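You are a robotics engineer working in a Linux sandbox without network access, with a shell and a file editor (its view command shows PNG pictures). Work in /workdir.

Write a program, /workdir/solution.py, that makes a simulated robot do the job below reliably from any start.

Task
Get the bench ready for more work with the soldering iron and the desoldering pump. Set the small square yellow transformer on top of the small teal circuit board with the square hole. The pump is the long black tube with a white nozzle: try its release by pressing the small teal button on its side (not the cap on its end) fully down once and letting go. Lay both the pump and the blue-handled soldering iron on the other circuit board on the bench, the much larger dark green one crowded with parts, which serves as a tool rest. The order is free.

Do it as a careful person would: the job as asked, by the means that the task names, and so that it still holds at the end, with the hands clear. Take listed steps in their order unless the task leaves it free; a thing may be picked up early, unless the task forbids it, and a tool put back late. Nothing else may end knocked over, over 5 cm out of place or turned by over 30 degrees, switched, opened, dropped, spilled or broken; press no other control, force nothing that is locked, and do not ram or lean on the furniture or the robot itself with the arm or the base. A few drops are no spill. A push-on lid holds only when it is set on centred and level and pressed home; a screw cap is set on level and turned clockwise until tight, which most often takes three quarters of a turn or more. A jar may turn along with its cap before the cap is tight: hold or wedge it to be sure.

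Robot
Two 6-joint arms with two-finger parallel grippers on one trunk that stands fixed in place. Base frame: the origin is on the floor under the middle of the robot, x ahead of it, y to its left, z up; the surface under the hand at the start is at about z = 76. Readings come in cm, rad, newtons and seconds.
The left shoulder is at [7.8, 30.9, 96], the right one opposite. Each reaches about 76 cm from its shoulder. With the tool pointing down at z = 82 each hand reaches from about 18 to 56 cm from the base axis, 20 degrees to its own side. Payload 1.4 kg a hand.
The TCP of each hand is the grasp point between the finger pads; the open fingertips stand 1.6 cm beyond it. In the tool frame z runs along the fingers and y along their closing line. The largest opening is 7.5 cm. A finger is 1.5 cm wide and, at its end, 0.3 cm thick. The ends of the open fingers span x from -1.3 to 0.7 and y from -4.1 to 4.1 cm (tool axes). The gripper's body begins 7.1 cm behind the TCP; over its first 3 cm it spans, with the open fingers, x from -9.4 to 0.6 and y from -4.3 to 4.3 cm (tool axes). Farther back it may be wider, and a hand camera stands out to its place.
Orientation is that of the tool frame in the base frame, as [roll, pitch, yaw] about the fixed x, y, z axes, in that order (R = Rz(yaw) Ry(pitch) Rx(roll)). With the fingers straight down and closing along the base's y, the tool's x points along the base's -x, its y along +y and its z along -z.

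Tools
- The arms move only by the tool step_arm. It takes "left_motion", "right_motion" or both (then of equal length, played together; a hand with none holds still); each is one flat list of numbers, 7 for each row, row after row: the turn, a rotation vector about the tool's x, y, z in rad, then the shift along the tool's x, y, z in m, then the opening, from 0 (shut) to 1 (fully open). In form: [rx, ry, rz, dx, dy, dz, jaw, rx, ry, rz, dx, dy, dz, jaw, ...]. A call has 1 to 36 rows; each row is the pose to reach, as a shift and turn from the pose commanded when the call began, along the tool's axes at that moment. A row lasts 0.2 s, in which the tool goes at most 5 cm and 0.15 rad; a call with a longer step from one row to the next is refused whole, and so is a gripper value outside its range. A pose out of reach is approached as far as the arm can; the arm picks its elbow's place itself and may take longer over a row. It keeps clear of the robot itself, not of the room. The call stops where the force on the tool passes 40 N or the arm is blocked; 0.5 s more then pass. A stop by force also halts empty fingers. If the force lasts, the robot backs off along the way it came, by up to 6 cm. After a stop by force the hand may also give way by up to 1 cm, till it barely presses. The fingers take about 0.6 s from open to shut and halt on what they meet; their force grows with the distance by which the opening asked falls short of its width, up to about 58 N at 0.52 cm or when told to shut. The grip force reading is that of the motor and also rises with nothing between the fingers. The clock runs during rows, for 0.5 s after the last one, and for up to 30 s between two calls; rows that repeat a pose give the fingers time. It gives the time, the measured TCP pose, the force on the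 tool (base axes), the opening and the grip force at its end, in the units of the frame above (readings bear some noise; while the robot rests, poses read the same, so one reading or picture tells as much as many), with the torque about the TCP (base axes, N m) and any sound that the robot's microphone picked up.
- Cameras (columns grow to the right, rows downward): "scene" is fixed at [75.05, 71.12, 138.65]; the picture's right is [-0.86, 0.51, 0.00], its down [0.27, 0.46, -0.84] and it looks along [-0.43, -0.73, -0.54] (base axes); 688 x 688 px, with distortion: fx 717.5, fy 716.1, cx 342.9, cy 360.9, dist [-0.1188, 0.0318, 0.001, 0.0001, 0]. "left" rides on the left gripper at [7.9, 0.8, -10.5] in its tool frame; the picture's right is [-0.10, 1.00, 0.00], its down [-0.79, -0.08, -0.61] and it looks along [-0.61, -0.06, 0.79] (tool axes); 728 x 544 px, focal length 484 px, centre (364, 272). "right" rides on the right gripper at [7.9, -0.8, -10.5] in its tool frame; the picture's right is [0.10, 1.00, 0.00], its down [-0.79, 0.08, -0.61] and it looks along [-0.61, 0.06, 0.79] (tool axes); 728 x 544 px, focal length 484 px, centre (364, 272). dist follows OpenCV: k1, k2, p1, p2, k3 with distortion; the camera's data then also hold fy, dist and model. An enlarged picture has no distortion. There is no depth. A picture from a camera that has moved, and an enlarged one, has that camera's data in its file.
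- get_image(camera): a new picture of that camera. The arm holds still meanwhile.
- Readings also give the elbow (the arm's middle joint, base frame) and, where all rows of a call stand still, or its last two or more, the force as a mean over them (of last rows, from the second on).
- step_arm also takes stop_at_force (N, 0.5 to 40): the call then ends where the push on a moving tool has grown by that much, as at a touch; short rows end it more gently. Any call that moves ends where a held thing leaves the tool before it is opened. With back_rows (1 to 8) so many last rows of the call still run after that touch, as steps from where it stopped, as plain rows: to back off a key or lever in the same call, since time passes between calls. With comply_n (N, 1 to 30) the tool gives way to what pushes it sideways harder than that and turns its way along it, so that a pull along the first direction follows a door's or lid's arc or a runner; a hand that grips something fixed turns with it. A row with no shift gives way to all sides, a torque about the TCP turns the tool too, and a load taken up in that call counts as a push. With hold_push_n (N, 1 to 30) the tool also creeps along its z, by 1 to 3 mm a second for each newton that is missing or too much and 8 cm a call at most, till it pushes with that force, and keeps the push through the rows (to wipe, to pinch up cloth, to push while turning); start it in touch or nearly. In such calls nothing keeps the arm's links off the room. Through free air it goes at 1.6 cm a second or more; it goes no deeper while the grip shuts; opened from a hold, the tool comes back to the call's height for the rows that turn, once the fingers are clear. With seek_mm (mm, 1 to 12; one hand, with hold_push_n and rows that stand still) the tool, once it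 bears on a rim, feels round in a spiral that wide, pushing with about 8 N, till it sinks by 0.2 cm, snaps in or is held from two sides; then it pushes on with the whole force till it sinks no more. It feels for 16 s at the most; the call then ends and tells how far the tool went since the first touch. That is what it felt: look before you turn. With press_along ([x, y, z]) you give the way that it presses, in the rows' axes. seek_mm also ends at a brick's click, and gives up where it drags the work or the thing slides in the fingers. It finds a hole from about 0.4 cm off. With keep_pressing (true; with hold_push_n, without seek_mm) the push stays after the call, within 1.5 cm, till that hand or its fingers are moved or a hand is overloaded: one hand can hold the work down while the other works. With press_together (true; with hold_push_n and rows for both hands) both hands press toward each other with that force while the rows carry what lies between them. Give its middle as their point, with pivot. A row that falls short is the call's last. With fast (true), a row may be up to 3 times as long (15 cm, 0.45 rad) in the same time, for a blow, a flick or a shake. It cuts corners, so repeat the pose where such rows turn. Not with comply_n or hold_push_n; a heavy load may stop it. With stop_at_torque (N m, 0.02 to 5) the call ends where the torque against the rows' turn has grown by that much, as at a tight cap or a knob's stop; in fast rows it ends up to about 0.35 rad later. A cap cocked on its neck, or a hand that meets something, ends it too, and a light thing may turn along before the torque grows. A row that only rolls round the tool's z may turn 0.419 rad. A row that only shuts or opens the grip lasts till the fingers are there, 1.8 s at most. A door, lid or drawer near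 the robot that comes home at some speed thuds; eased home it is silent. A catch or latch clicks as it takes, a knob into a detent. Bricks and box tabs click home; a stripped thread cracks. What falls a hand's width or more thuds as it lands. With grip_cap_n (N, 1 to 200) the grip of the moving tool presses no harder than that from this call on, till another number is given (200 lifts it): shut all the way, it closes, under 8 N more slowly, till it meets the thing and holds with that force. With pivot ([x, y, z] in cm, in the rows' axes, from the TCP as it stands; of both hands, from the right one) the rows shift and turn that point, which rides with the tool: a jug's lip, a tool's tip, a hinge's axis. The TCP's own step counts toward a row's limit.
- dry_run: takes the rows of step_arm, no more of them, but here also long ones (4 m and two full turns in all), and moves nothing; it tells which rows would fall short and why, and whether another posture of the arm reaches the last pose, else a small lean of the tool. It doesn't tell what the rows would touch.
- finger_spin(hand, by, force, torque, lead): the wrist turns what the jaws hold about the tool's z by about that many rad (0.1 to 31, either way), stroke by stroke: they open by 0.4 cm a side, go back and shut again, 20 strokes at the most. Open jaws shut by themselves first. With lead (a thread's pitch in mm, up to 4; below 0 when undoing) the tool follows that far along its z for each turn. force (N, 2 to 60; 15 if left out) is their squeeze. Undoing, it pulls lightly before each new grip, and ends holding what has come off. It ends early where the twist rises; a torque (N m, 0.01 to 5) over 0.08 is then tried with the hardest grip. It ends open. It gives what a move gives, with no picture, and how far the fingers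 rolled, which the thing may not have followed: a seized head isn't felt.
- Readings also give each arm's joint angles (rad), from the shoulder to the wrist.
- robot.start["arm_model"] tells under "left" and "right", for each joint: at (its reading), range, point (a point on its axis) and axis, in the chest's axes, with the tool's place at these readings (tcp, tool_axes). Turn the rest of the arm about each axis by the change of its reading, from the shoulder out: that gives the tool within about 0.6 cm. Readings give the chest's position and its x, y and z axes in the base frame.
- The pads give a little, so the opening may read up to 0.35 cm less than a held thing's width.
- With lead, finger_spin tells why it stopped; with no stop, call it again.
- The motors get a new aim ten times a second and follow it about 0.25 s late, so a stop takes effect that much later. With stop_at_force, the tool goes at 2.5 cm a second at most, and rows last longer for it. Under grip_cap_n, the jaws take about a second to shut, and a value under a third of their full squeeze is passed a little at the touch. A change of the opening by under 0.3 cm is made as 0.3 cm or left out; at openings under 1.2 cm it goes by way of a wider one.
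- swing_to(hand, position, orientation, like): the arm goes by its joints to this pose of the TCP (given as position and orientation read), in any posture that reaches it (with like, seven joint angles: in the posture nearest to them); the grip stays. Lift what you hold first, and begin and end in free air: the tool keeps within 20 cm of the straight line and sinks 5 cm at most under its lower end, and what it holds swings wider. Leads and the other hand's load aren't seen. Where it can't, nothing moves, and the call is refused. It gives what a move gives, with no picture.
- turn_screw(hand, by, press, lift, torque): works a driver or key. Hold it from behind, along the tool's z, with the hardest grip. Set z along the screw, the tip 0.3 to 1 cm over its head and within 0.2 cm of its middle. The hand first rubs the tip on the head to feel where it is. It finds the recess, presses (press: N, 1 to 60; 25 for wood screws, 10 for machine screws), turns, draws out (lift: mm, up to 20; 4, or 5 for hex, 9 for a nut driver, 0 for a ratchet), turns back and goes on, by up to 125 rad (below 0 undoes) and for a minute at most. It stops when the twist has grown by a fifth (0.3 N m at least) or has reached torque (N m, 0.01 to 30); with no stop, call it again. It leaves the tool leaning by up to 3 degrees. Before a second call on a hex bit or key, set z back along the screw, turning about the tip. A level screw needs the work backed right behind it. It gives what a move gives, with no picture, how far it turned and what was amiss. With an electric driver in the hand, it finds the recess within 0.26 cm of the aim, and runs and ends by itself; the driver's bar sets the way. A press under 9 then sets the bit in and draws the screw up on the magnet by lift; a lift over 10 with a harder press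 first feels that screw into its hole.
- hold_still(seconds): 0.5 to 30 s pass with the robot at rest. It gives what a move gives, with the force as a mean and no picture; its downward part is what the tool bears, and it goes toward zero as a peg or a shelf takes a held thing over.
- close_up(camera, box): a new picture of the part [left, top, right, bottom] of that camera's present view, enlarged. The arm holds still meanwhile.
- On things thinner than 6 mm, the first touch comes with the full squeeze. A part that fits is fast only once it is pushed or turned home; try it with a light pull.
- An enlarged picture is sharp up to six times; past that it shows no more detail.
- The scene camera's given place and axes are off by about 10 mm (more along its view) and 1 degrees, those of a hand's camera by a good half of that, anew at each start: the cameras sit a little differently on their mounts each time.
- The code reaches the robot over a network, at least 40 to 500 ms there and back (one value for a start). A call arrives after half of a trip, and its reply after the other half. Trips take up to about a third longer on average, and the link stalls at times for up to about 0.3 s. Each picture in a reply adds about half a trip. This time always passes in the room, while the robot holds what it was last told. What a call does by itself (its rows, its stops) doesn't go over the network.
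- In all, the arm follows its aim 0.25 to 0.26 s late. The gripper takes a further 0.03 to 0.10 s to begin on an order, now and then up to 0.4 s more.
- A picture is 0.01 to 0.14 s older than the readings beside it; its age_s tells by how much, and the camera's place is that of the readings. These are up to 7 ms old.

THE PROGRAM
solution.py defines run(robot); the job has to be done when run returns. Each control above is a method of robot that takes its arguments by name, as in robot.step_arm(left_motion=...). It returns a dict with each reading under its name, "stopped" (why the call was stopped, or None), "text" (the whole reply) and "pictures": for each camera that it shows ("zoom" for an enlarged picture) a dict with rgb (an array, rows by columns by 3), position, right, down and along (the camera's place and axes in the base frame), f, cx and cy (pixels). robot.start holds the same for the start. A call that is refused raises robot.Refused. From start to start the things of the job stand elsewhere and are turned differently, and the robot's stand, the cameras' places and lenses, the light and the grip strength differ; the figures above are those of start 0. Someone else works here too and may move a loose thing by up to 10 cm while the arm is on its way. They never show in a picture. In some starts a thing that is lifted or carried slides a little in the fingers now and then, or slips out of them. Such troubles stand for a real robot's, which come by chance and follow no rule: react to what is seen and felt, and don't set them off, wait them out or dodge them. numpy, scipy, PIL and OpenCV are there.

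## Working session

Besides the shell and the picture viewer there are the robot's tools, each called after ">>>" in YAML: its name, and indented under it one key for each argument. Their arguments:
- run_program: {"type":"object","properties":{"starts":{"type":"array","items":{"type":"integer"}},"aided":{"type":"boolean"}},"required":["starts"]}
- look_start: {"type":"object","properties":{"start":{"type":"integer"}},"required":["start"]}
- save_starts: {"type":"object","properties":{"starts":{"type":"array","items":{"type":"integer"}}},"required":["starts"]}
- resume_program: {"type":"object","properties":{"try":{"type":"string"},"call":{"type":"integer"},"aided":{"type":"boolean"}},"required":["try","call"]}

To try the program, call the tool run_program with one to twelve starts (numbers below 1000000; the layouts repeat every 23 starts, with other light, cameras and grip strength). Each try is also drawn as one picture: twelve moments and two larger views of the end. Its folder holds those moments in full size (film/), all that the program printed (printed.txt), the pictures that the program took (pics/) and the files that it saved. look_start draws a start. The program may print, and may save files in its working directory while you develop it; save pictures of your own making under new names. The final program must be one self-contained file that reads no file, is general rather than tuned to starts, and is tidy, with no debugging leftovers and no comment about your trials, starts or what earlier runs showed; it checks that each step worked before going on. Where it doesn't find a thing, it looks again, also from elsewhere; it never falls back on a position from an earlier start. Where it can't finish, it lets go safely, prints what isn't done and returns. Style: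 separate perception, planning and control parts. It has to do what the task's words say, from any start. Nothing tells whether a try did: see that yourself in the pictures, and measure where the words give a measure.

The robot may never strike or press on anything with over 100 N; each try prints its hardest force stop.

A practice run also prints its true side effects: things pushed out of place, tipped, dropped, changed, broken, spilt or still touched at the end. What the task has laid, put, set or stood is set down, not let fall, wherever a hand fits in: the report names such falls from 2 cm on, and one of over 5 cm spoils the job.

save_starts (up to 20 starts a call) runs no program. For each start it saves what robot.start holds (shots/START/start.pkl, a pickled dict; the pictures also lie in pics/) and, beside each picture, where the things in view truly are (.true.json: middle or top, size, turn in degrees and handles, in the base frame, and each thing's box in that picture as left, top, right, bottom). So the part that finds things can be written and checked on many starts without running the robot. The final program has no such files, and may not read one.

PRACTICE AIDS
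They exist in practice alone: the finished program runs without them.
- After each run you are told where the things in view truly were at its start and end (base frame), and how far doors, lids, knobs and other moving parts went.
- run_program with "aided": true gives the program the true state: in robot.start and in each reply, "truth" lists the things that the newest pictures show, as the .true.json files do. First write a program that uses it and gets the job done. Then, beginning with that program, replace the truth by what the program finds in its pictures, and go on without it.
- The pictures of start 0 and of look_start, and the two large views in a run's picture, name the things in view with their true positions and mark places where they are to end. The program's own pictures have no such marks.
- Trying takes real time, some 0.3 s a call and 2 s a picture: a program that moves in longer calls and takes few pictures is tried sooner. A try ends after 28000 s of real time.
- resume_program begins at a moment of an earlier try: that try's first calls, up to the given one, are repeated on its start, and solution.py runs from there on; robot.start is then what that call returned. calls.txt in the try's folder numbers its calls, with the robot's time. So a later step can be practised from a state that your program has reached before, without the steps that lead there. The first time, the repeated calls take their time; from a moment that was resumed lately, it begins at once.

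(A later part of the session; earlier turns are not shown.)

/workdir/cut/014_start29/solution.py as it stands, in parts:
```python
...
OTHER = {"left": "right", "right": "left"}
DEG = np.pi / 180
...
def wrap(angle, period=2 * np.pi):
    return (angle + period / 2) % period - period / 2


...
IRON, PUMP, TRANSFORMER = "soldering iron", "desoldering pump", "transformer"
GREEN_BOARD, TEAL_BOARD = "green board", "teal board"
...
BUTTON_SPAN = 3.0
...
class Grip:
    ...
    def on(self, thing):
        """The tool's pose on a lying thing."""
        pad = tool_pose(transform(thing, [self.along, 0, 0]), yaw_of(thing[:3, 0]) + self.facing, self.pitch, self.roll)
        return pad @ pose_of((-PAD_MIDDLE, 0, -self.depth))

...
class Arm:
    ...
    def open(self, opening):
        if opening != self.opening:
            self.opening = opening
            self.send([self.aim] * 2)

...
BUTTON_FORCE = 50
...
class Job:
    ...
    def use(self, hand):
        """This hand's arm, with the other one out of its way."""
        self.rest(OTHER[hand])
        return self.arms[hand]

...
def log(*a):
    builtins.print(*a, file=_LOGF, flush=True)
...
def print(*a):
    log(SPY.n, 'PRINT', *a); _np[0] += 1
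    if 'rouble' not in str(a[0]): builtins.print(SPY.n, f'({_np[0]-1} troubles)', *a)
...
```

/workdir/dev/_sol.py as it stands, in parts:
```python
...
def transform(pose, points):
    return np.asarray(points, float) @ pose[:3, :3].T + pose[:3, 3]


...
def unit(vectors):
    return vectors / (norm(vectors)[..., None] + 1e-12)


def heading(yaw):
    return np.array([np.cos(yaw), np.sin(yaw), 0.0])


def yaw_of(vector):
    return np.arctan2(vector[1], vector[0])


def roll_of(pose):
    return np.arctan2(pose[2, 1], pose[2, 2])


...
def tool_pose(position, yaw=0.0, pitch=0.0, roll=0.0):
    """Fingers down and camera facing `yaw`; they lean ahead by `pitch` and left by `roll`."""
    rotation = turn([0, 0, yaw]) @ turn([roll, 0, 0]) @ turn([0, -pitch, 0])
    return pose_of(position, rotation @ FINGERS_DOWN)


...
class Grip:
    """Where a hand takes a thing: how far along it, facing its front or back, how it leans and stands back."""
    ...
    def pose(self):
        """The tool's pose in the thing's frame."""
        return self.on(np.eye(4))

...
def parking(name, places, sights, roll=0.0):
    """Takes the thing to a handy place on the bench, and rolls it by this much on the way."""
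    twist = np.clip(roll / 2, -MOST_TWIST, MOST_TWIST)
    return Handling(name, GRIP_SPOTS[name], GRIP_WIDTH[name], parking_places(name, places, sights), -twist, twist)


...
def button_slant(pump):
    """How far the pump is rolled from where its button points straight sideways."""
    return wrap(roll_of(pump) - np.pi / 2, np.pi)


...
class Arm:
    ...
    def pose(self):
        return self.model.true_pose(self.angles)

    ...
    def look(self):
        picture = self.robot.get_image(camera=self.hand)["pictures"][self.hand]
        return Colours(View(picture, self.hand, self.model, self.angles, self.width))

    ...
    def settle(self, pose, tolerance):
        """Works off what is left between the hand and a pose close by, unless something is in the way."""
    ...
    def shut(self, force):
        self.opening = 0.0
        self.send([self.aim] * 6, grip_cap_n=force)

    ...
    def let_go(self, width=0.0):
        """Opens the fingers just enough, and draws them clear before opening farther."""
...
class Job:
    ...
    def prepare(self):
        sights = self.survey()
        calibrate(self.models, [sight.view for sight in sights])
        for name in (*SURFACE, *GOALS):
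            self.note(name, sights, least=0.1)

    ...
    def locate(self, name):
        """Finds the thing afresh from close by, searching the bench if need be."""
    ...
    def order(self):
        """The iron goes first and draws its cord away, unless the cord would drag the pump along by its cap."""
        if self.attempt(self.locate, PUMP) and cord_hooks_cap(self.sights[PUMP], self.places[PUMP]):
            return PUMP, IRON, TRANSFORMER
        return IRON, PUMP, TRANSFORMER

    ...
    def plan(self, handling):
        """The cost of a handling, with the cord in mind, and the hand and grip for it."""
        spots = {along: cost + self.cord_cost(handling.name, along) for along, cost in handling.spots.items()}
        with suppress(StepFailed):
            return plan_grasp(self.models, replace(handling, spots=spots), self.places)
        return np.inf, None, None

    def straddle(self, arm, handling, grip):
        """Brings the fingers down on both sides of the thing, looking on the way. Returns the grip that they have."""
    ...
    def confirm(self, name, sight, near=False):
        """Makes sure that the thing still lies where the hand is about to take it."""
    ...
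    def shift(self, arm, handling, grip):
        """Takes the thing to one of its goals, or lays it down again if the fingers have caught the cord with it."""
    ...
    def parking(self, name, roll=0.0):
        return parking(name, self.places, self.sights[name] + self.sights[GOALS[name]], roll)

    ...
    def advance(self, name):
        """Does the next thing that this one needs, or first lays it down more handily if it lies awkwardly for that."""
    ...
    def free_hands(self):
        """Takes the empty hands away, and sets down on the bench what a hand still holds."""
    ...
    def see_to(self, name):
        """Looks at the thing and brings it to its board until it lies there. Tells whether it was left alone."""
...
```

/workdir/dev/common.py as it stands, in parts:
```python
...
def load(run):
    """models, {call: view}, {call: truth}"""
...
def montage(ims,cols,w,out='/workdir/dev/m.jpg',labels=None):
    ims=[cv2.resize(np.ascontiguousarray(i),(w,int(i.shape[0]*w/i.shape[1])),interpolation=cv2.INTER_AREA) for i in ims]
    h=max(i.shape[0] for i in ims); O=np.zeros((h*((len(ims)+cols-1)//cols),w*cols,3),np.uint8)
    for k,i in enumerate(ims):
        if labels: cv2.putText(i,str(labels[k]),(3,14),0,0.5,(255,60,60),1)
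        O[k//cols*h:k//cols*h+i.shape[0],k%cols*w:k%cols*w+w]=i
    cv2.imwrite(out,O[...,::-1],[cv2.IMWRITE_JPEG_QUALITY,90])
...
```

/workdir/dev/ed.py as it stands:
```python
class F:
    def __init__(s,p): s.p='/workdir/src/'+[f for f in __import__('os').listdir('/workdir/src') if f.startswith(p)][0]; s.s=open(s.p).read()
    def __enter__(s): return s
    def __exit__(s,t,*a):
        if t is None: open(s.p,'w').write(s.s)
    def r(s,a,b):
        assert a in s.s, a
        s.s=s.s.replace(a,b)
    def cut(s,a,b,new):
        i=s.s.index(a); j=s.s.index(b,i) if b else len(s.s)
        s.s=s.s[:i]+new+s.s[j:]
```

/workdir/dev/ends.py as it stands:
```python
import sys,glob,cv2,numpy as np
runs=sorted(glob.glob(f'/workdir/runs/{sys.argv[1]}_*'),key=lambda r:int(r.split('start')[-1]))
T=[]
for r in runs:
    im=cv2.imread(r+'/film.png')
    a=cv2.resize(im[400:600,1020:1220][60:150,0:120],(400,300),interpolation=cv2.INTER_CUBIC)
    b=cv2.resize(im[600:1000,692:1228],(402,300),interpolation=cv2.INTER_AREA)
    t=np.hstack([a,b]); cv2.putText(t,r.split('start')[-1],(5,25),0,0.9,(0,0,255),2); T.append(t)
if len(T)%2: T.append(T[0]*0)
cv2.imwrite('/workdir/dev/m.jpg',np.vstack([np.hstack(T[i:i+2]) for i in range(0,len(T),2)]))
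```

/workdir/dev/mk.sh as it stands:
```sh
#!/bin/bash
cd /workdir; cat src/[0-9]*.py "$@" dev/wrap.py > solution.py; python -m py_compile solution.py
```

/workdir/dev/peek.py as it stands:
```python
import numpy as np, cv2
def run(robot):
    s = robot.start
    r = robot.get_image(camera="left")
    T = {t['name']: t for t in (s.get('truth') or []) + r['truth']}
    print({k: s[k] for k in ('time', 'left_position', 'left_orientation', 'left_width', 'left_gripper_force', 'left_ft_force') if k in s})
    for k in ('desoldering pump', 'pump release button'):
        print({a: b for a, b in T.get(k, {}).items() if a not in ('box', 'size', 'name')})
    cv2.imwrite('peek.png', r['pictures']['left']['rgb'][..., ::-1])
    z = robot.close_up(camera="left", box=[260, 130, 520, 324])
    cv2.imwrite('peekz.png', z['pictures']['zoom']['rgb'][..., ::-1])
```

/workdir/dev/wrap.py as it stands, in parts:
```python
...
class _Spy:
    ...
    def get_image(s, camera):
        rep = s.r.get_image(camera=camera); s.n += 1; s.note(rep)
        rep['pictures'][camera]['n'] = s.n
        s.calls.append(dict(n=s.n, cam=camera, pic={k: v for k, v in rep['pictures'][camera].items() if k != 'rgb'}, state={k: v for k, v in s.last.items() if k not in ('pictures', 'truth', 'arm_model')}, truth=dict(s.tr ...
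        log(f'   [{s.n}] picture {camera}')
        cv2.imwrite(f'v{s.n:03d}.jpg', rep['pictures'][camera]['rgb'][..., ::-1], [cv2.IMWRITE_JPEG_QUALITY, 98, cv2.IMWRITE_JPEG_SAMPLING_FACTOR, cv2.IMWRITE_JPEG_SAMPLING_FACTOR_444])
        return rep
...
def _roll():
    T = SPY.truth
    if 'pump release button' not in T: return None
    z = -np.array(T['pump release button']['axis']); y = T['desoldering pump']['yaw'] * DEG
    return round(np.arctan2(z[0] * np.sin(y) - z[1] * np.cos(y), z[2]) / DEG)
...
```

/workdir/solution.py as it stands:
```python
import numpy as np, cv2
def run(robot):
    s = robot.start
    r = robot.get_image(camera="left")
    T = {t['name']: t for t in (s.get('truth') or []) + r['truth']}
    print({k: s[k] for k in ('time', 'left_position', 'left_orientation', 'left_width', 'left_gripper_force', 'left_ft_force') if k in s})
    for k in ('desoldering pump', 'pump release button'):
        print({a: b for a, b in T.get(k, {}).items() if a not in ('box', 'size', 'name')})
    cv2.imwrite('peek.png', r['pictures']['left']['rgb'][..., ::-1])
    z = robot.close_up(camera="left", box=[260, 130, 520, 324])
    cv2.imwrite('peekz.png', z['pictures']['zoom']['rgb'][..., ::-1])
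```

>>> resume_program:
  try: "031_start143"
  call: 176
  aided: true

```text
start 143: the program ran to its end; ended at 290 s after 2 calls; force stops 0; side effects: pump is still touched; pump button is still touched; picture: runs/035_start143/film.png
truly, at the start (base frame, cm): small transformer middle [36.4, 15.4, 76.6], turned -148.0 degrees; power circuit board middle [31.0, 4.3, 76.9], turned -102.0 degrees; pump release button middle [46.3, 21.3, 77.9], slid to -0.0 (shut 0.0, open 0.2); desoldering pump middle [47.1, 18.4, 77.1], turned -91.0 degrees; wide green scrap board middle [40.0, -26.2, 76.8], turned 89.0 degrees; soldering iron middle [52.0, -7.4, 77.1], turned 3.0 degrees; pump plunger middle [47.1, 26.1, 77.1], slid to -0.0 (shut 0.0, open 4.0); iron temperature wheel middle [46.0, -7.9, 77.7], turned to 25.0 degrees (shut -125.0, open 125.0); soldering iron cord middle [60.7, 7.6, 76.9]
truly, at the end (base frame, cm): small transformer middle [36.4, 15.4, 76.6], turned -148.0 degrees; power circuit board middle [31.0, 4.3, 76.9], turned -102.0 degrees; desoldering pump middle [44.3, 15.1, 77.1], turned -92.0 degrees; wide green scrap board middle [40.0, -26.2, 76.8], turned 89.0 degrees; soldering iron middle [42.5, -26.2, 78.4], turned -89.0 degrees; pump plunger middle [44.6, 22.8, 77.1], slid to -0.0 (shut 0.0, open 4.0); board capacitor middle [31.7, 8.2, 76.8], turned -102.0 degrees; soldering iron cord middle [62.7, 6.7, 76.8]; iron temperature wheel middle [42.2, -20.2, 78.6], turned to 25.0 degrees (shut -125.0, open 125.0); large screwdriver middle [76.0, 28.5, 77.1], turned -15.0 degrees; small screwdriver middle [78.3, 24.2, 76.7], turned -18.0 degrees; white solvent dish middle [64.0, -34.0, 77.7], turned -90.0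 degrees; old toothbrush middle [84.3, 30.4, 76.7], turned -37.0 degrees
truly, parts that move: pump release button slides from 0 (shut) to 2 (open) mm: -0 at the start, -0 to -0 on the way, -0 at the end; pump plunger slides from 0 (shut) to 40 (open) mm: -0 at the start, -0 to -0 on the way, -0 at the end; iron temperature wheel turns from -125 (shut) to 125 (open) degrees: 25 at the start, 25 to 25 on the way, 25 at the end
{'time': 290.0, 'left_position': [44.5, 17.52, 78.26], 'left_orientation': [2.869, -0.021, 1.466], 'left_width': 2.14, 'left_gripper_force': 50.9, 'left_ft_force': [0.0, -0.5, -0.1]}
{'centre': [44.3, 15.1, 77.1], 'yaw': -92.0, 'tilt': 165, 'foot_top_z': [75.7, 78.5]}
{'centre': [45.4, 17.9, 76.5], 'handles': [[45.7, 17.9, 76.3]], 'moves': 'slides', 'axis': [-0.86, 0.03, 0.51], 'now': -0.0, 'shut_open': [0.0, 0.2]}
```

```bash
cd /workdir/dev && cat > t.py <<'EOF'
from common import *
fs=[f'/workdir/runs/{r}_start143/{n}.png' for r in ('034','035') for n in ('peek','peekz')]
montage([cv2.imread(f)[...,::-1] for f in fs],2,700,labels=['before','','shut',''])
EOF
./py t.py
```

```text
(no output)
```

View /workdir/dev/m.jpg

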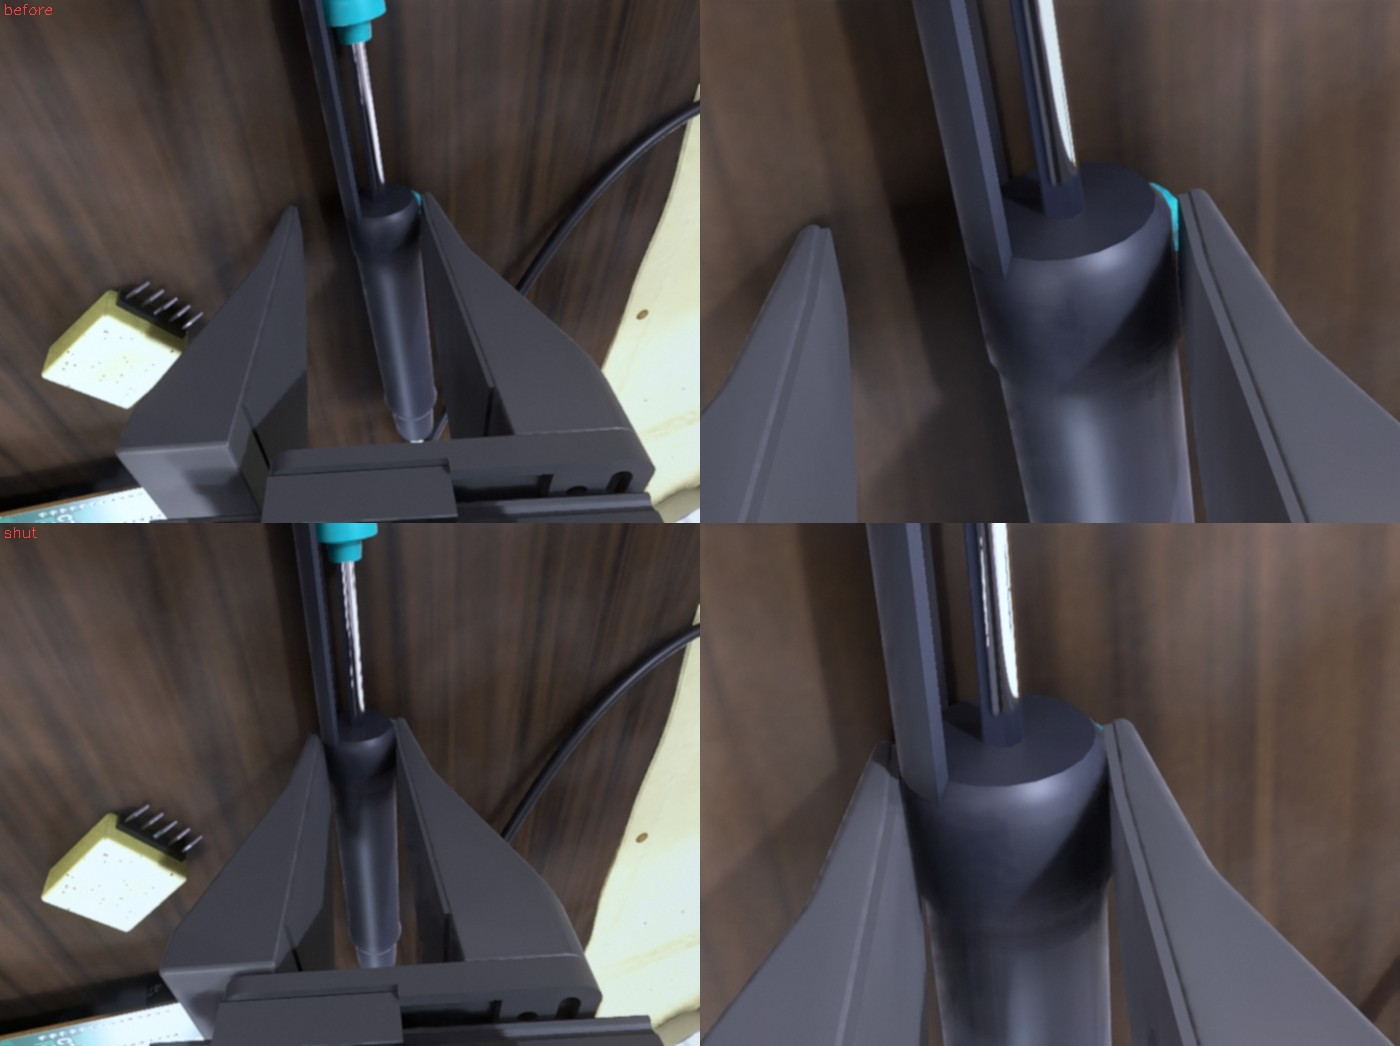

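```bash
cd /workdir && cp dev/final_v3.py solution.py && cd dev && cat > sq.py <<'EOF'
from common import *
import re
def roll(T):
    z=-np.array(T['pump release button']['axis']); y=T['desoldering pump']['yaw']*DEG
    return round(np.arctan2(z[0]*np.sin(y)-z[1]*np.cos(y),z[2])/DEG)
for r in sorted(glob.glob('/workdir/runs/*/log.txt')):
    if r.split('/')[3]<sys.argv[1]: continue
    L=open(r).read().split('\n')
    for i,l in enumerate(L):
        if 'SQUEEZE' not in l: continue
        n=int(l.split()[0]); D={c['n']:c for c in pickle.load(open(r[:-3]+'pkl','rb'))['calls']}
        j=max(k for k in range(i) if ' note desold' in L[k])
        est=[re.search(r'(?:r(-?\d+)\)|None).* (-?\d+|None)\) ',x).groups() for x in L[j:i] if re.match(r'\d+ (note|track_thing) desold',x)]
        G=[re.search(r'G\(-2.9,(.*?)\)',x).group(1) for x in L[j:i] if 'G(-2.9' in x]
        f,p,ro=map(float,G[0].split(',')); tw=ro*np.cos(f*DEG)
        rs=[roll(D[k]['truth']) for k in (n-1,n,n+1)]
        now=D[n]['truth']['pump release button'].get('now')
        print(r.split('/')[3].replace('start',''),' '.join(f'{a}/{b}' for a,b in est),'tw',int(tw),'true',*rs,'rel',int(round(wrap((rs[0]-90-tw)*DEG,np.pi)/DEG)),'w',l.split()[2],now)
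EOF
./py sq.py 012
```

```text
012_10 74/89 72/89 73/89 tw -5 true 89 89 121 rel 4 w 2.27 0.2
012_11 105/121 111/121 111/121 tw 5 true 121 123 121 rel 26 w 2.24 0.2
012_13 -112/-121 -100/-121 -93/-121 tw -10 true -121 -121 -91 rel -21 w 2.26 0.2
012_14 74/89 86/89 84/89 tw -10 true 89 90 121 rel 9 w 2.27 0.2
012_4 57/59 57/59 57/59 tw -10 true 59 58 119 rel -21 w 2.26 0.2
012_7 -116/-121 -120/-121 -125/-121 tw -15 true -121 -120 -119 rel -16 w 1.94 -0.0
012_7 -116/-119 -121/-119 -125/-119 tw -15 true -119 -120 -120 rel -14 w 2.3 0.2
013_12 -63/-61 -63/-61 -65/-61 tw 15 true -61 -62 -39 rel 14 w 2.33 0.2
013_15 -112/-121 -123/-121 -124/-121 tw 0 true -121 -126 -119 rel -31 w 2.22 0.2
013_17 56/59 57/59 61/59 tw -15 true 59 49 38 rel -16 w 2.24 0.2
013_18 105/119 111/119 111/119 tw 10 true 119 120 119 rel 19 w 2.3 0.2
013_19 77/89 77/89 77/89 tw -5 true 89 85 121 rel 4 w 2.3 0.2
013_20 56/59 62/59 63/59 tw -15 true 59 58 59 rel -16 w 2.34 0.2
013_22 114/121 114/121 115/121 tw 10 true 121 122 90 rel 21 w 2.29 0.2
013_8 -68/-60 -71/-60 -70/-60 tw 10 true -60 -59 -121 rel 20 w 2.27 0.2
014_25 57/61 67/61 60/61 tw -15 true 61 60 119 rel -14 w 2.29 0.2
014_26 72/89 85/89 86/89 tw -10 true 89 91 121 rel 9 w 2.3 0.2
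014_27 -81/-91 -101/-91 -95/-91 tw 5 true -91 -92 -121 rel -6 w 2.3 0.2
014_28 -64/-61 -75/-61 -71/-61 tw 15 true -61 -59 -119 rel 14 w 2.3 0.2
014_30 -117/-121 -123/-121 -124/-121 tw -15 true -121 -121 -119 rel -16 w 1.95 -0.0
014_30 -114/-119 -119/-119 -118/-119 tw -10 true -119 -112 -121 rel -19 w 2.28 0.2
014_32 75/89 99/89 95/89 tw -5 true 89 89 121 rel 4 w 2.3 0.2
014_39 62/72 85/72 90/72 tw -15 true 72 73 78 rel -3 w 2.28 0.2
014_44 102/121 97/121 99/121 tw 5 true 121 121 119 rel 26 w 2.26 0.2
016_35 56/59 71/59 71/59 tw -15 true 59 55 120 rel -16 w 2.3 0.2
016_36 -61/-61 -63/-61 -63/-61 tw 15 true -61 -56 -130 rel 14 w 2.28 0.2
016_37 76/89 76/89 78/89 tw -5 true 89 85 121 rel 4 w 2.29 0.2
016_38 -112/-121 -125/-121 -128/-121 tw 0 true -121 -123 -121 rel -31 w 2.21 0.2
016_40 54/59 55/59 58/59 tw -15 true 59 57 119 rel -16 w 2.28 0.2
016_41 -112/-121 -116/-121 -116/-121 tw -10 true -121 -121 -119 rel -21 w 2.33 0.2
016_42 -63/-65 -67/-65 -75/-65 tw 15 true -65 -63 -120 rel 10 w 2.31 0.2
016_43 77/89 78/89 79/89 tw -5 true 89 86 121 rel 4 w 2.28 0.2
018_41 57/59 85/59 64/59 tw -10 true 59 58 99 rel -21 w 2.29 0.2
018_45 56/59 66/59 69/59 tw -15 true 59 44 29 rel -16 w 2.24 0.2
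018_46 -119/-121 -133/-121 -128/-121 tw -10 true -121 -123 -119 rel -21 w 2.28 0.2
018_50 57/59 54/59 52/59 tw -5 true 59 56 93 rel -26 w 2.25 0.2
018_64 82/89 100/89 99/89 tw -5 true 89 90 121 rel 4 w 2.28 0.2
018_68 55/59 51/59 53/59 tw -15 true 59 53 108 rel -16 w 2.18 0.2
018_87 57/59 87/59 70/59 tw -15 true 59 61 121 rel -16 w 2.3 0.2
018_91 76/89 74/89 76/89 tw -5 true 89 78 59 rel 4 w 2.27 0.2
020_1001 106/121 108/121 110/121 tw 10 true 121 122 121 rel 21 w 2.26 0.2
020_1002 67/76 85/76 83/76 tw -10 true 76 76 122 rel -4 w 2.3 0.2
020_1003 77/89 83/89 82/89 tw -5 true 89 76 116 rel 4 w 2.3 0.2
020_1004 -112/-121 -125/-121 -126/-121 tw 0 true -121 -123 -119 rel -31 w 2.23 0.2
020_1005 84/89 84/89 87/89 tw -5 true 89 78 121 rel 4 w 2.29 0.2
020_1007 99/119 110/119 111/119 tw 5 true 119 121 121 rel 24 w 2.27 0.2
020_1009 58/59 57/59 61/59 tw -10 true 59 53 93 rel -21 w 2.34 0.2
020_1030 95/59 97/59 79/59 tw 5 true 59 56 95 rel -36 w 2.2 0.2
024_1012 -110/-114 -110/-114 -103/-114 tw -10 true -114 -111 -121 rel -14 w 2.3 0.2
024_1019 -118/-121 -124/-121 -126/-121 tw -15 true -121 -121 -119 rel -16 w 2.3 0.2
024_1022 57/59 57/59 57/59 tw 0 true 59 57 30 rel -31 w 2.18 0.2
024_1023 108/121 122/121 121/121 tw 10 true 121 122 90 rel 21 w 2.29 0.2
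024_1027 -112/-121 -106/-121 -106/-121 tw -5 true -121 -121 -119 rel -26 w 2.27 0.2
024_1028 93/89 99/89 96/89 tw 0 true 89 89 106 rel -1 w 2.29 0.2
024_1051 82/74 89/74 92/74 tw -5 true 74 68 82 rel -11 w 2.33 0.2
024_1074 92/89 113/89 111/89 tw 0 true 89 90 114 rel -1 w 2.28 0.2
028_1200 62/65 52/65 51/65 tw -10 true 65 64 121 rel -15 w 2.32 0.2
028_1223 56/59 48/59 47/59 tw -10 true 59 41 11 rel -21 w 2.17 0.2
028_1246 55/58 56/58 51/58 tw -5 true 58 52 90 rel -27 w 2.2 0.2
028_1269 58/59 56/59 58/59 tw -5 true 59 42 87 rel -26 w 2.16 0.2
028_1292 -63/-61 -73/-61 -73/-61 tw 15 true -61 -64 -42 rel 14 w 2.3 0.2
028_1315 -106/-108 -108/-108 -108/-108 tw 0 true -108 -116 -119 rel -18 w 2.27 0.2
```

```bash
cd /workdir && cp dev/peek.py solution.py && sed -n 162,176p runs/031_start143/calls.txt | tr '\n' ';'
```

```text
162 272.8 s get_image;163 274.4 s step_arm;164 277.2 s step_arm;165 278.2 s step_arm;166 278.4 s get_image;167 279.9 s step_arm;168 281.0 s step_arm;169 282.1 s step_arm;170 283.1 s step_arm;171 284.1 s step_arm;172 285.1 s step_arm;173 286.2 s step_arm;174 287.2 s step_arm;175 288.0 s step_arm;176 290.0 s step_arm;
```

>>> resume_program:
  try: "031_start143"
  call: 166
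  aided: true

```text
start 143: the program ran to its end; ended at 279 s after 2 calls; force stops 0; side effects: none; picture: runs/036_start143/film.png
truly, at the start (base frame, cm): small transformer middle [36.4, 15.4, 76.6], turned -148.0 degrees; power circuit board middle [31.0, 4.3, 76.9], turned -102.0 degrees; pump release button middle [46.3, 21.3, 77.9], slid to -0.0 (shut 0.0, open 0.2); desoldering pump middle [47.1, 18.4, 77.1], turned -91.0 degrees; wide green scrap board middle [40.0, -26.2, 76.8], turned 89.0 degrees; soldering iron middle [52.0, -7.4, 77.1], turned 3.0 degrees; pump plunger middle [47.1, 26.1, 77.1], slid to -0.0 (shut 0.0, open 4.0); iron temperature wheel middle [46.0, -7.9, 77.7], turned to 25.0 degrees (shut -125.0, open 125.0); soldering iron cord middle [60.7, 7.6, 76.9]
truly, at the end (base frame, cm): small transformer middle [36.4, 15.4, 76.6], turned -148.0 degrees; power circuit board middle [31.0, 4.3, 76.9], turned -102.0 degrees; pump release button middle [45.5, 17.9, 77.7], slid to -0.0 (shut 0.0, open 0.2); desoldering pump middle [44.6, 15.0, 77.1], turned -89.0 degrees; wide green scrap board middle [40.0, -26.2, 76.8], turned 89.0 degrees; soldering iron middle [42.5, -26.2, 78.4], turned -89.0 degrees; pump plunger middle [44.5, 22.7, 77.1], slid to -0.0 (shut 0.0, open 4.0); board capacitor middle [31.7, 8.2, 76.8], turned -102.0 degrees; soldering iron cord middle [62.7, 6.7, 76.8]; iron temperature wheel middle [42.2, -20.2, 78.6], turned to 25.0 degrees (shut -125.0, open 125.0); large screwdriver middle [76.0, 28.5, 77.1], turned -15.0 degrees; small screwdriver middle [78.3, 24.2, 76.7], turned -18.0 degrees; white solvent dish middle [64.0, -34.0, 77.7], turned -90.0 degrees; old toothbrush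 middle [84.3, 30.4, 76.7], turned -37.0 degrees
truly, parts that move: pump release button slides from 0 (shut) to 2 (open) mm: -0 at the start, -0 to -0 on the way, -0 at the end; pump plunger slides from 0 (shut) to 40 (open) mm: -0 at the start, -0 to -0 on the way, -0 at the end; iron temperature wheel turns from -125 (shut) to 125 (open) degrees: 25 at the start, 25 to 25 on the way, 25 at the end; nipper handle turns from 0 (shut) to 30 (open) degrees: 29.8 at the start, 29.8 to 29.8 on the way, 29.8 at the end
{'time': 278.4, 'left_position': [44.15, 17.87, 78.44], 'left_orientation': [2.881, -0.024, 1.487], 'left_width': 5.12, 'left_gripper_force': 0.1, 'left_ft_force': [0.3, 1.7, 1.2]}
{'centre': [44.6, 15.0, 77.1], 'yaw': -89.0, 'tilt': 105, 'foot_top_z': [75.7, 78.5]}
{'centre': [45.5, 17.9, 77.7], 'handles': [[45.8, 17.9, 77.8]], 'moves': 'slides', 'axis': [-0.87, -0.01, -0.49], 'now': -0.0, 'shut_open': [0.0, 0.2]}
```

>>> resume_program:
  try: "031_start143"
  call: 171
  aided: true

```text
start 143: the program ran to its end; ended at 285 s after 2 calls; force stops 0; side effects: pump is still touched; picture: runs/037_start143/film.png
truly, at the start (base frame, cm): small transformer middle [36.4, 15.4, 76.6], turned -148.0 degrees; power circuit board middle [31.0, 4.3, 76.9], turned -102.0 degrees; pump release button middle [46.3, 21.3, 77.9], slid to -0.0 (shut 0.0, open 0.2); desoldering pump middle [47.1, 18.4, 77.1], turned -91.0 degrees; wide green scrap board middle [40.0, -26.2, 76.8], turned 89.0 degrees; soldering iron middle [52.0, -7.4, 77.1], turned 3.0 degrees; pump plunger middle [47.1, 26.1, 77.1], slid to -0.0 (shut 0.0, open 4.0); iron temperature wheel middle [46.0, -7.9, 77.7], turned to 25.0 degrees (shut -125.0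, open 125.0); soldering iron cord middle [60.7, 7.6, 76.9]
truly, at the end (base frame, cm): small transformer middle [36.4, 15.4, 76.6], turned -148.0 degrees; power circuit board middle [31.0, 4.3, 76.9], turned -102.0 degrees; pump release button middle [46.2, 17.9, 76.5], slid to -0.0 (shut 0.0, open 0.2); desoldering pump middle [45.3, 14.9, 77.1], turned -87.0 degrees; wide green scrap board middle [40.0, -26.2, 76.8], turned 89.0 degrees; soldering iron middle [42.5, -26.2, 78.4], turned -89.0 degrees; pump plunger middle [44.8, 22.6, 77.1], slid to -0.0 (shut 0.0, open 4.0); board capacitor middle [31.7, 8.2, 76.8], turned -102.0 degrees; soldering iron cord middle [62.7, 6.7, 76.8]; iron temperature wheel middle [42.2, -20.2, 78.6], turned to 25.0 degrees (shut -125.0, open 125.0); large screwdriver middle [76.0, 28.5, 77.1], turned -15.0 degrees; small screwdriver middle [78.3, 24.2, 76.7], turned -18.0 degrees; white solvent dish middle [64.0, -34.0, 77.7], turned -90.0 degrees; old toothbrush middle [84.3, 30.4, 76.7], turned -37.0 degrees
truly, parts that move: pump release button slides from 0 (shut) to 2 (open) mm: -0 at the start, -0 to -0 on the way, -0 at the end; pump plunger slides from 0 (shut) to 40 (open) mm: -0 at the start, -0 to -0 on the way, -0 at the end; iron temperature wheel turns from -125 (shut) to 125 (open) degrees: 25 at the start, 25 to 25 on the way, 25 at the end
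{'time': 284.1, 'left_position': [44.46, 17.41, 78.28], 'left_orientation': [2.874, -0.014, 1.464], 'left_width': 3.72, 'left_gripper_force': 0.1, 'left_ft_force': [0.8, -0.3, -2.1]}
{'centre': [45.3, 14.9, 77.1], 'yaw': -87.0, 'tilt': 164, 'foot_top_z': [75.7, 78.4]}
{'centre': [46.2, 17.9, 76.5], 'handles': [[46.4, 17.9, 76.3]], 'moves': 'slides', 'axis': [-0.87, -0.05, 0.49], 'now': -0.0, 'shut_open': [0.0, 0.2]}
```

```bash
cd /workdir/dev && cp -r ../src src_v23 && cat > t.py <<'EOF'
from ed import F
with F('40') as f:
    f.r('''    """Where a hand takes a thing: how far along it, facing its front or back, how it leans and stands back."""
''','''    """Where a hand takes a thing: how far along it, facing its front or back, how it leans and stands back.

    `offset` is how far from the thing's axis, along the thing's z, the middle between the fingers lies.
    """
''')
    f.r('''    setback: float = 0.0

''','''    offset: float = 0.0
    setback: float = 0.0

''')
    f.r('''        pad = tool_pose(transform(thing, [self.along, 0, 0]), yaw_of(thing[:3, 0]) + self.facing, self.pitch, self.roll)
''','''        middle = transform(thing, [self.along, 0, self.offset])
        pad = tool_pose(middle, yaw_of(thing[:3, 0]) + self.facing, self.pitch, self.roll)
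''')
    f.r('''    how the hand should lean about its length when it takes it and when it lets go.
''','''    how the hand should lean about its length when it takes it and when it lets go. `offset` is that of the grip.
''')
    f.r('''    last_twist: float = 0.0
''','''    last_twist: float = 0.0
    offset: float = 0.0
''')
    f.r('''Grip(0.0, facing, pitch, roll).deepest''','''Grip(0.0, facing, pitch, roll, handling.offset).deepest''')
    f.r('''[], button_slant(places[PUMP]) / 2)''','''[], button_slant(places[PUMP]) / 2, offset=0.27)''')
with F('60') as f:
    f.r('''        self.confirm(name, arm.look(), near=True)
''','''        self.confirm(name, arm.look(), near=True)
        arm.settle(grip.on(self.places[name]), 0.25)
''')
EOF
./py t.py; grep -n "Grip(" ../src/*.py | cut -c1-150
cat > sqx.py <<'EOF'
_rng = np.random.default_rng()
_sq = squeezing
_plain = [False]
def squeezing(places):
    h = _sq(places)
    return h if _plain[0] else replace(h, first_twist=_rng.uniform(-22, 22) * DEG)
def _press(self, arm):
    def rel():
        b = SPY.truth['pump release button']; z = -np.array(b['axis']); x = heading(SPY.truth['desoldering pump']['yaw'] * DEG)
        y = arm.pose[:3, 1]; y = unit(y - (y @ x) * x); up = np.cross(x, y); up *= np.sign(up[2])
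        return round(np.arctan2(-z @ up, abs(z @ y)) / DEG)
    arm.look(); n0 = SPY.n; r0 = (_roll(), rel())
    arm.shut(BUTTON_FORCE); w = arm.width; F = arm.readings[arm.hand + '_gripper_force']; b0 = SPY.truth['pump release button']
    rep = SPY.get_image(arm.hand); fresh = any(t['name'] == 'pump release button' for t in rep['truth'])
    n1 = SPY.n
    if not fresh:
        for cam in ('scene', OTHER[arm.hand]):
            fresh = fresh or any(t['name'] == 'pump release button' for t in SPY.get_image(cam)['truth'])
    log('DATA', dict(n0=n0, n1=n1, plain=_plain[0], before=r0, during=(_roll(), rel()), w=w, F=F, fresh=fresh, now=SPY.truth['pump release button'].get('now'), pose=self.places[PUMP].tolist()))
    arm.let_go(BUTTON_SPAN)
Job.press = _press
def _work(self):
    self.prepare()
    if self.order()[0] == IRON: self.see_to(IRON)
    self.locate(GREEN_BOARD)
    for k in range(26):
        try:
            self.locate(PUMP); r = roll_of(self.places[PUMP]); _plain[0] = _rng.random() < 0.3
            self.detours[PUMP] = 2
            if abs(r) > 100 * DEG and _rng.random() < 0.3:
                h = self.parking(PUMP, -np.sign(r)); c, hand, grip = self.plan(h)
                if hand: arm = self.use(hand); self.shift(arm, h, self.straddle(arm, h, grip))
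            else: self.advance(PUMP)
        except self.failures as t:
            print('Trouble', t); self.free_hands()
    self.free_hands(); print('end')
Job.work = _work
EOF
cd .. && dev/mk.sh dev/sqx.py && echo ok; cd dev; ./py ends.py 031; cp m.jpg m0.jpg; ./py ends.py 030; python -c "
import cv2,numpy as np
a=cv2.imread('m0.jpg'); b=cv2.imread('m.jpg'); cv2.imwrite('m.jpg',np.vstack([a,np.hstack([b[300:600,:802],b[900:1200,:802]])]))"
```

```text
../src/40_plan.py:157:        shape = Grip(0.0, facing, pitch, roll, handling.offset).deepest(name, opening)
../src/40_plan.py:176:        plain = Grip(min(handling.spots, key=handling.spots.get), grip.facing, grip.pitch, 0.0)
ok
```

View /workdir/dev/m.jpg

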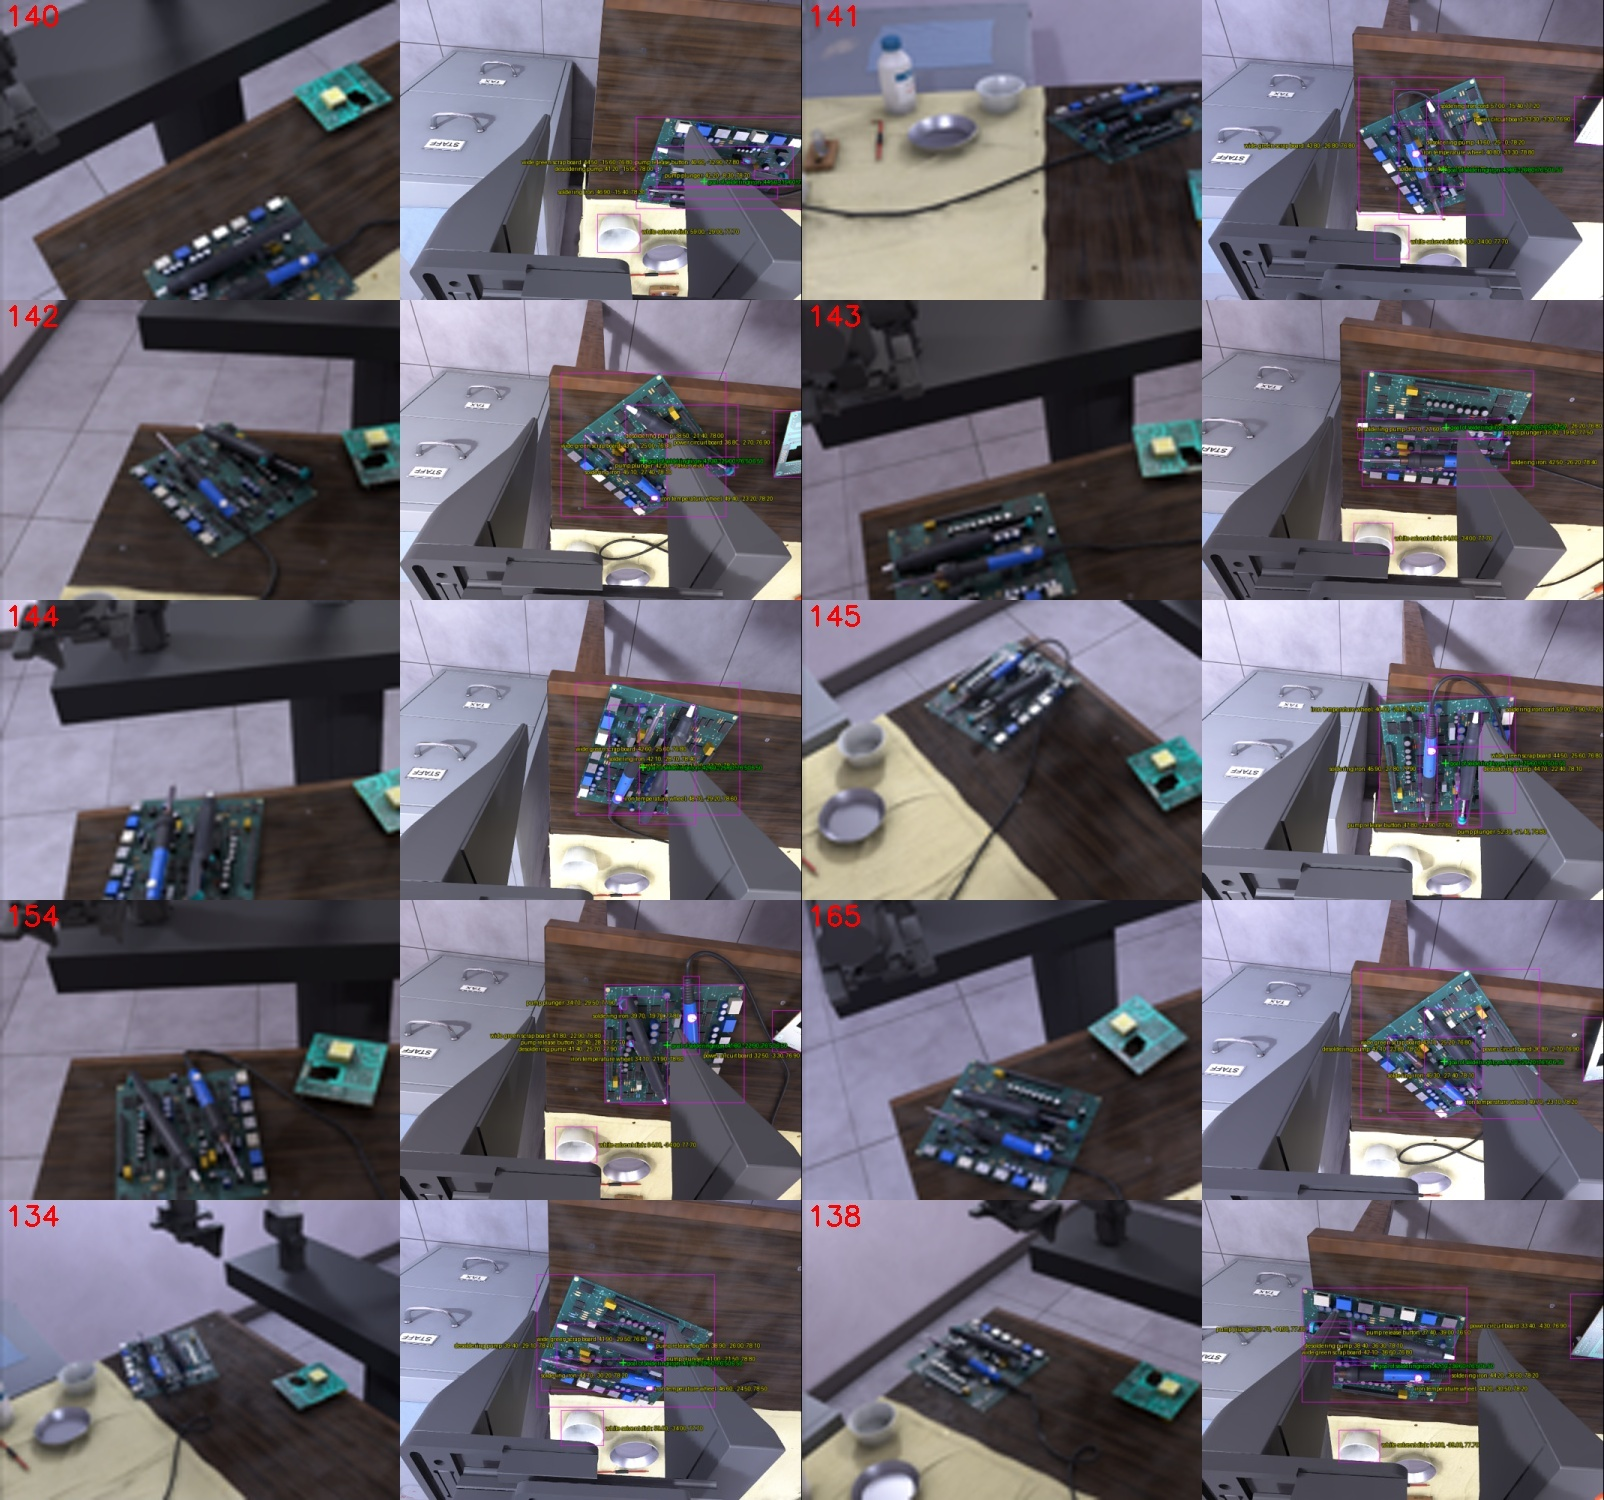

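```bash
cd /workdir; ls; ls runs | tail -5; wc -l src/*.py; cat dev/sqx.py; cat dev/mk.sh; df -h . | tail -1
```

```text
__pycache__
cut
dev
pics
runs
shots
solution.py
src
start0
033_start143
034_start143
035_start143
036_start143
037_start143
  258 src/10_head.py
  224 src/20_camera.py
  558 src/30_find.py
  311 src/40_plan.py
  147 src/50_control.py
  294 src/60_task.py
 1792 total
_rng = np.random.default_rng()
_sq = squeezing
_plain = [False]
def squeezing(places):
    h = _sq(places)
    return h if _plain[0] else replace(h, first_twist=_rng.uniform(-22, 22) * DEG)
def _press(self, arm):
    def rel():
        b = SPY.truth['pump release button']; z = -np.array(b['axis']); x = heading(SPY.truth['desoldering pump']['yaw'] * DEG)
        y = arm.pose[:3, 1]; y = unit(y - (y @ x) * x); up = np.cross(x, y); up *= np.sign(up[2])
        return round(np.arctan2(-z @ up, abs(z @ y)) / DEG)
    arm.look(); n0 = SPY.n; r0 = (_roll(), rel())
    arm.shut(BUTTON_FORCE); w = arm.width; F = arm.readings[arm.hand + '_gripper_force']; b0 = SPY.truth['pump release button']
    rep = SPY.get_image(arm.hand); fresh = any(t['name'] == 'pump release button' for t in rep['truth'])
    n1 = SPY.n
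    if not fresh:
        for cam in ('scene', OTHER[arm.hand]):
            fresh = fresh or any(t['name'] == 'pump release button' for t in SPY.get_image(cam)['truth'])
    log('DATA', dict(n0=n0, n1=n1, plain=_plain[0], before=r0, during=(_roll(), rel()), w=w, F=F, fresh=fresh, now=SPY.truth['pump release button'].get('now'), pose=self.places[PUMP].tolist()))
    arm.let_go(BUTTON_SPAN)
Job.press = _press
def _work(self):
    self.prepare()
    if self.order()[0] == IRON: self.see_to(IRON)
    self.locate(GREEN_BOARD)
    for k in range(26):
        try:
            self.locate(PUMP); r = roll_of(self.places[PUMP]); _plain[0] = _rng.random() < 0.3
            self.detours[PUMP] = 2
            if abs(r) > 100 * DEG and _rng.random() < 0.3:
                h = self.parking(PUMP, -np.sign(r)); c, hand, grip = self.plan(h)
                if hand: arm = self.use(hand); self.shift(arm, h, self.straddle(arm, h, grip))
            else: self.advance(PUMP)
        except self.failures as t:
            print('Trouble', t); self.free_hands()
    self.free_hands(); print('end')
Job.work = _work
#!/bin/bash
cd /workdir; cat src/[0-9]*.py "$@" dev/wrap.py > solution.py; python -m py_compile solution.py
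/dev/vda        252G  5.5G   76G   7% /
```

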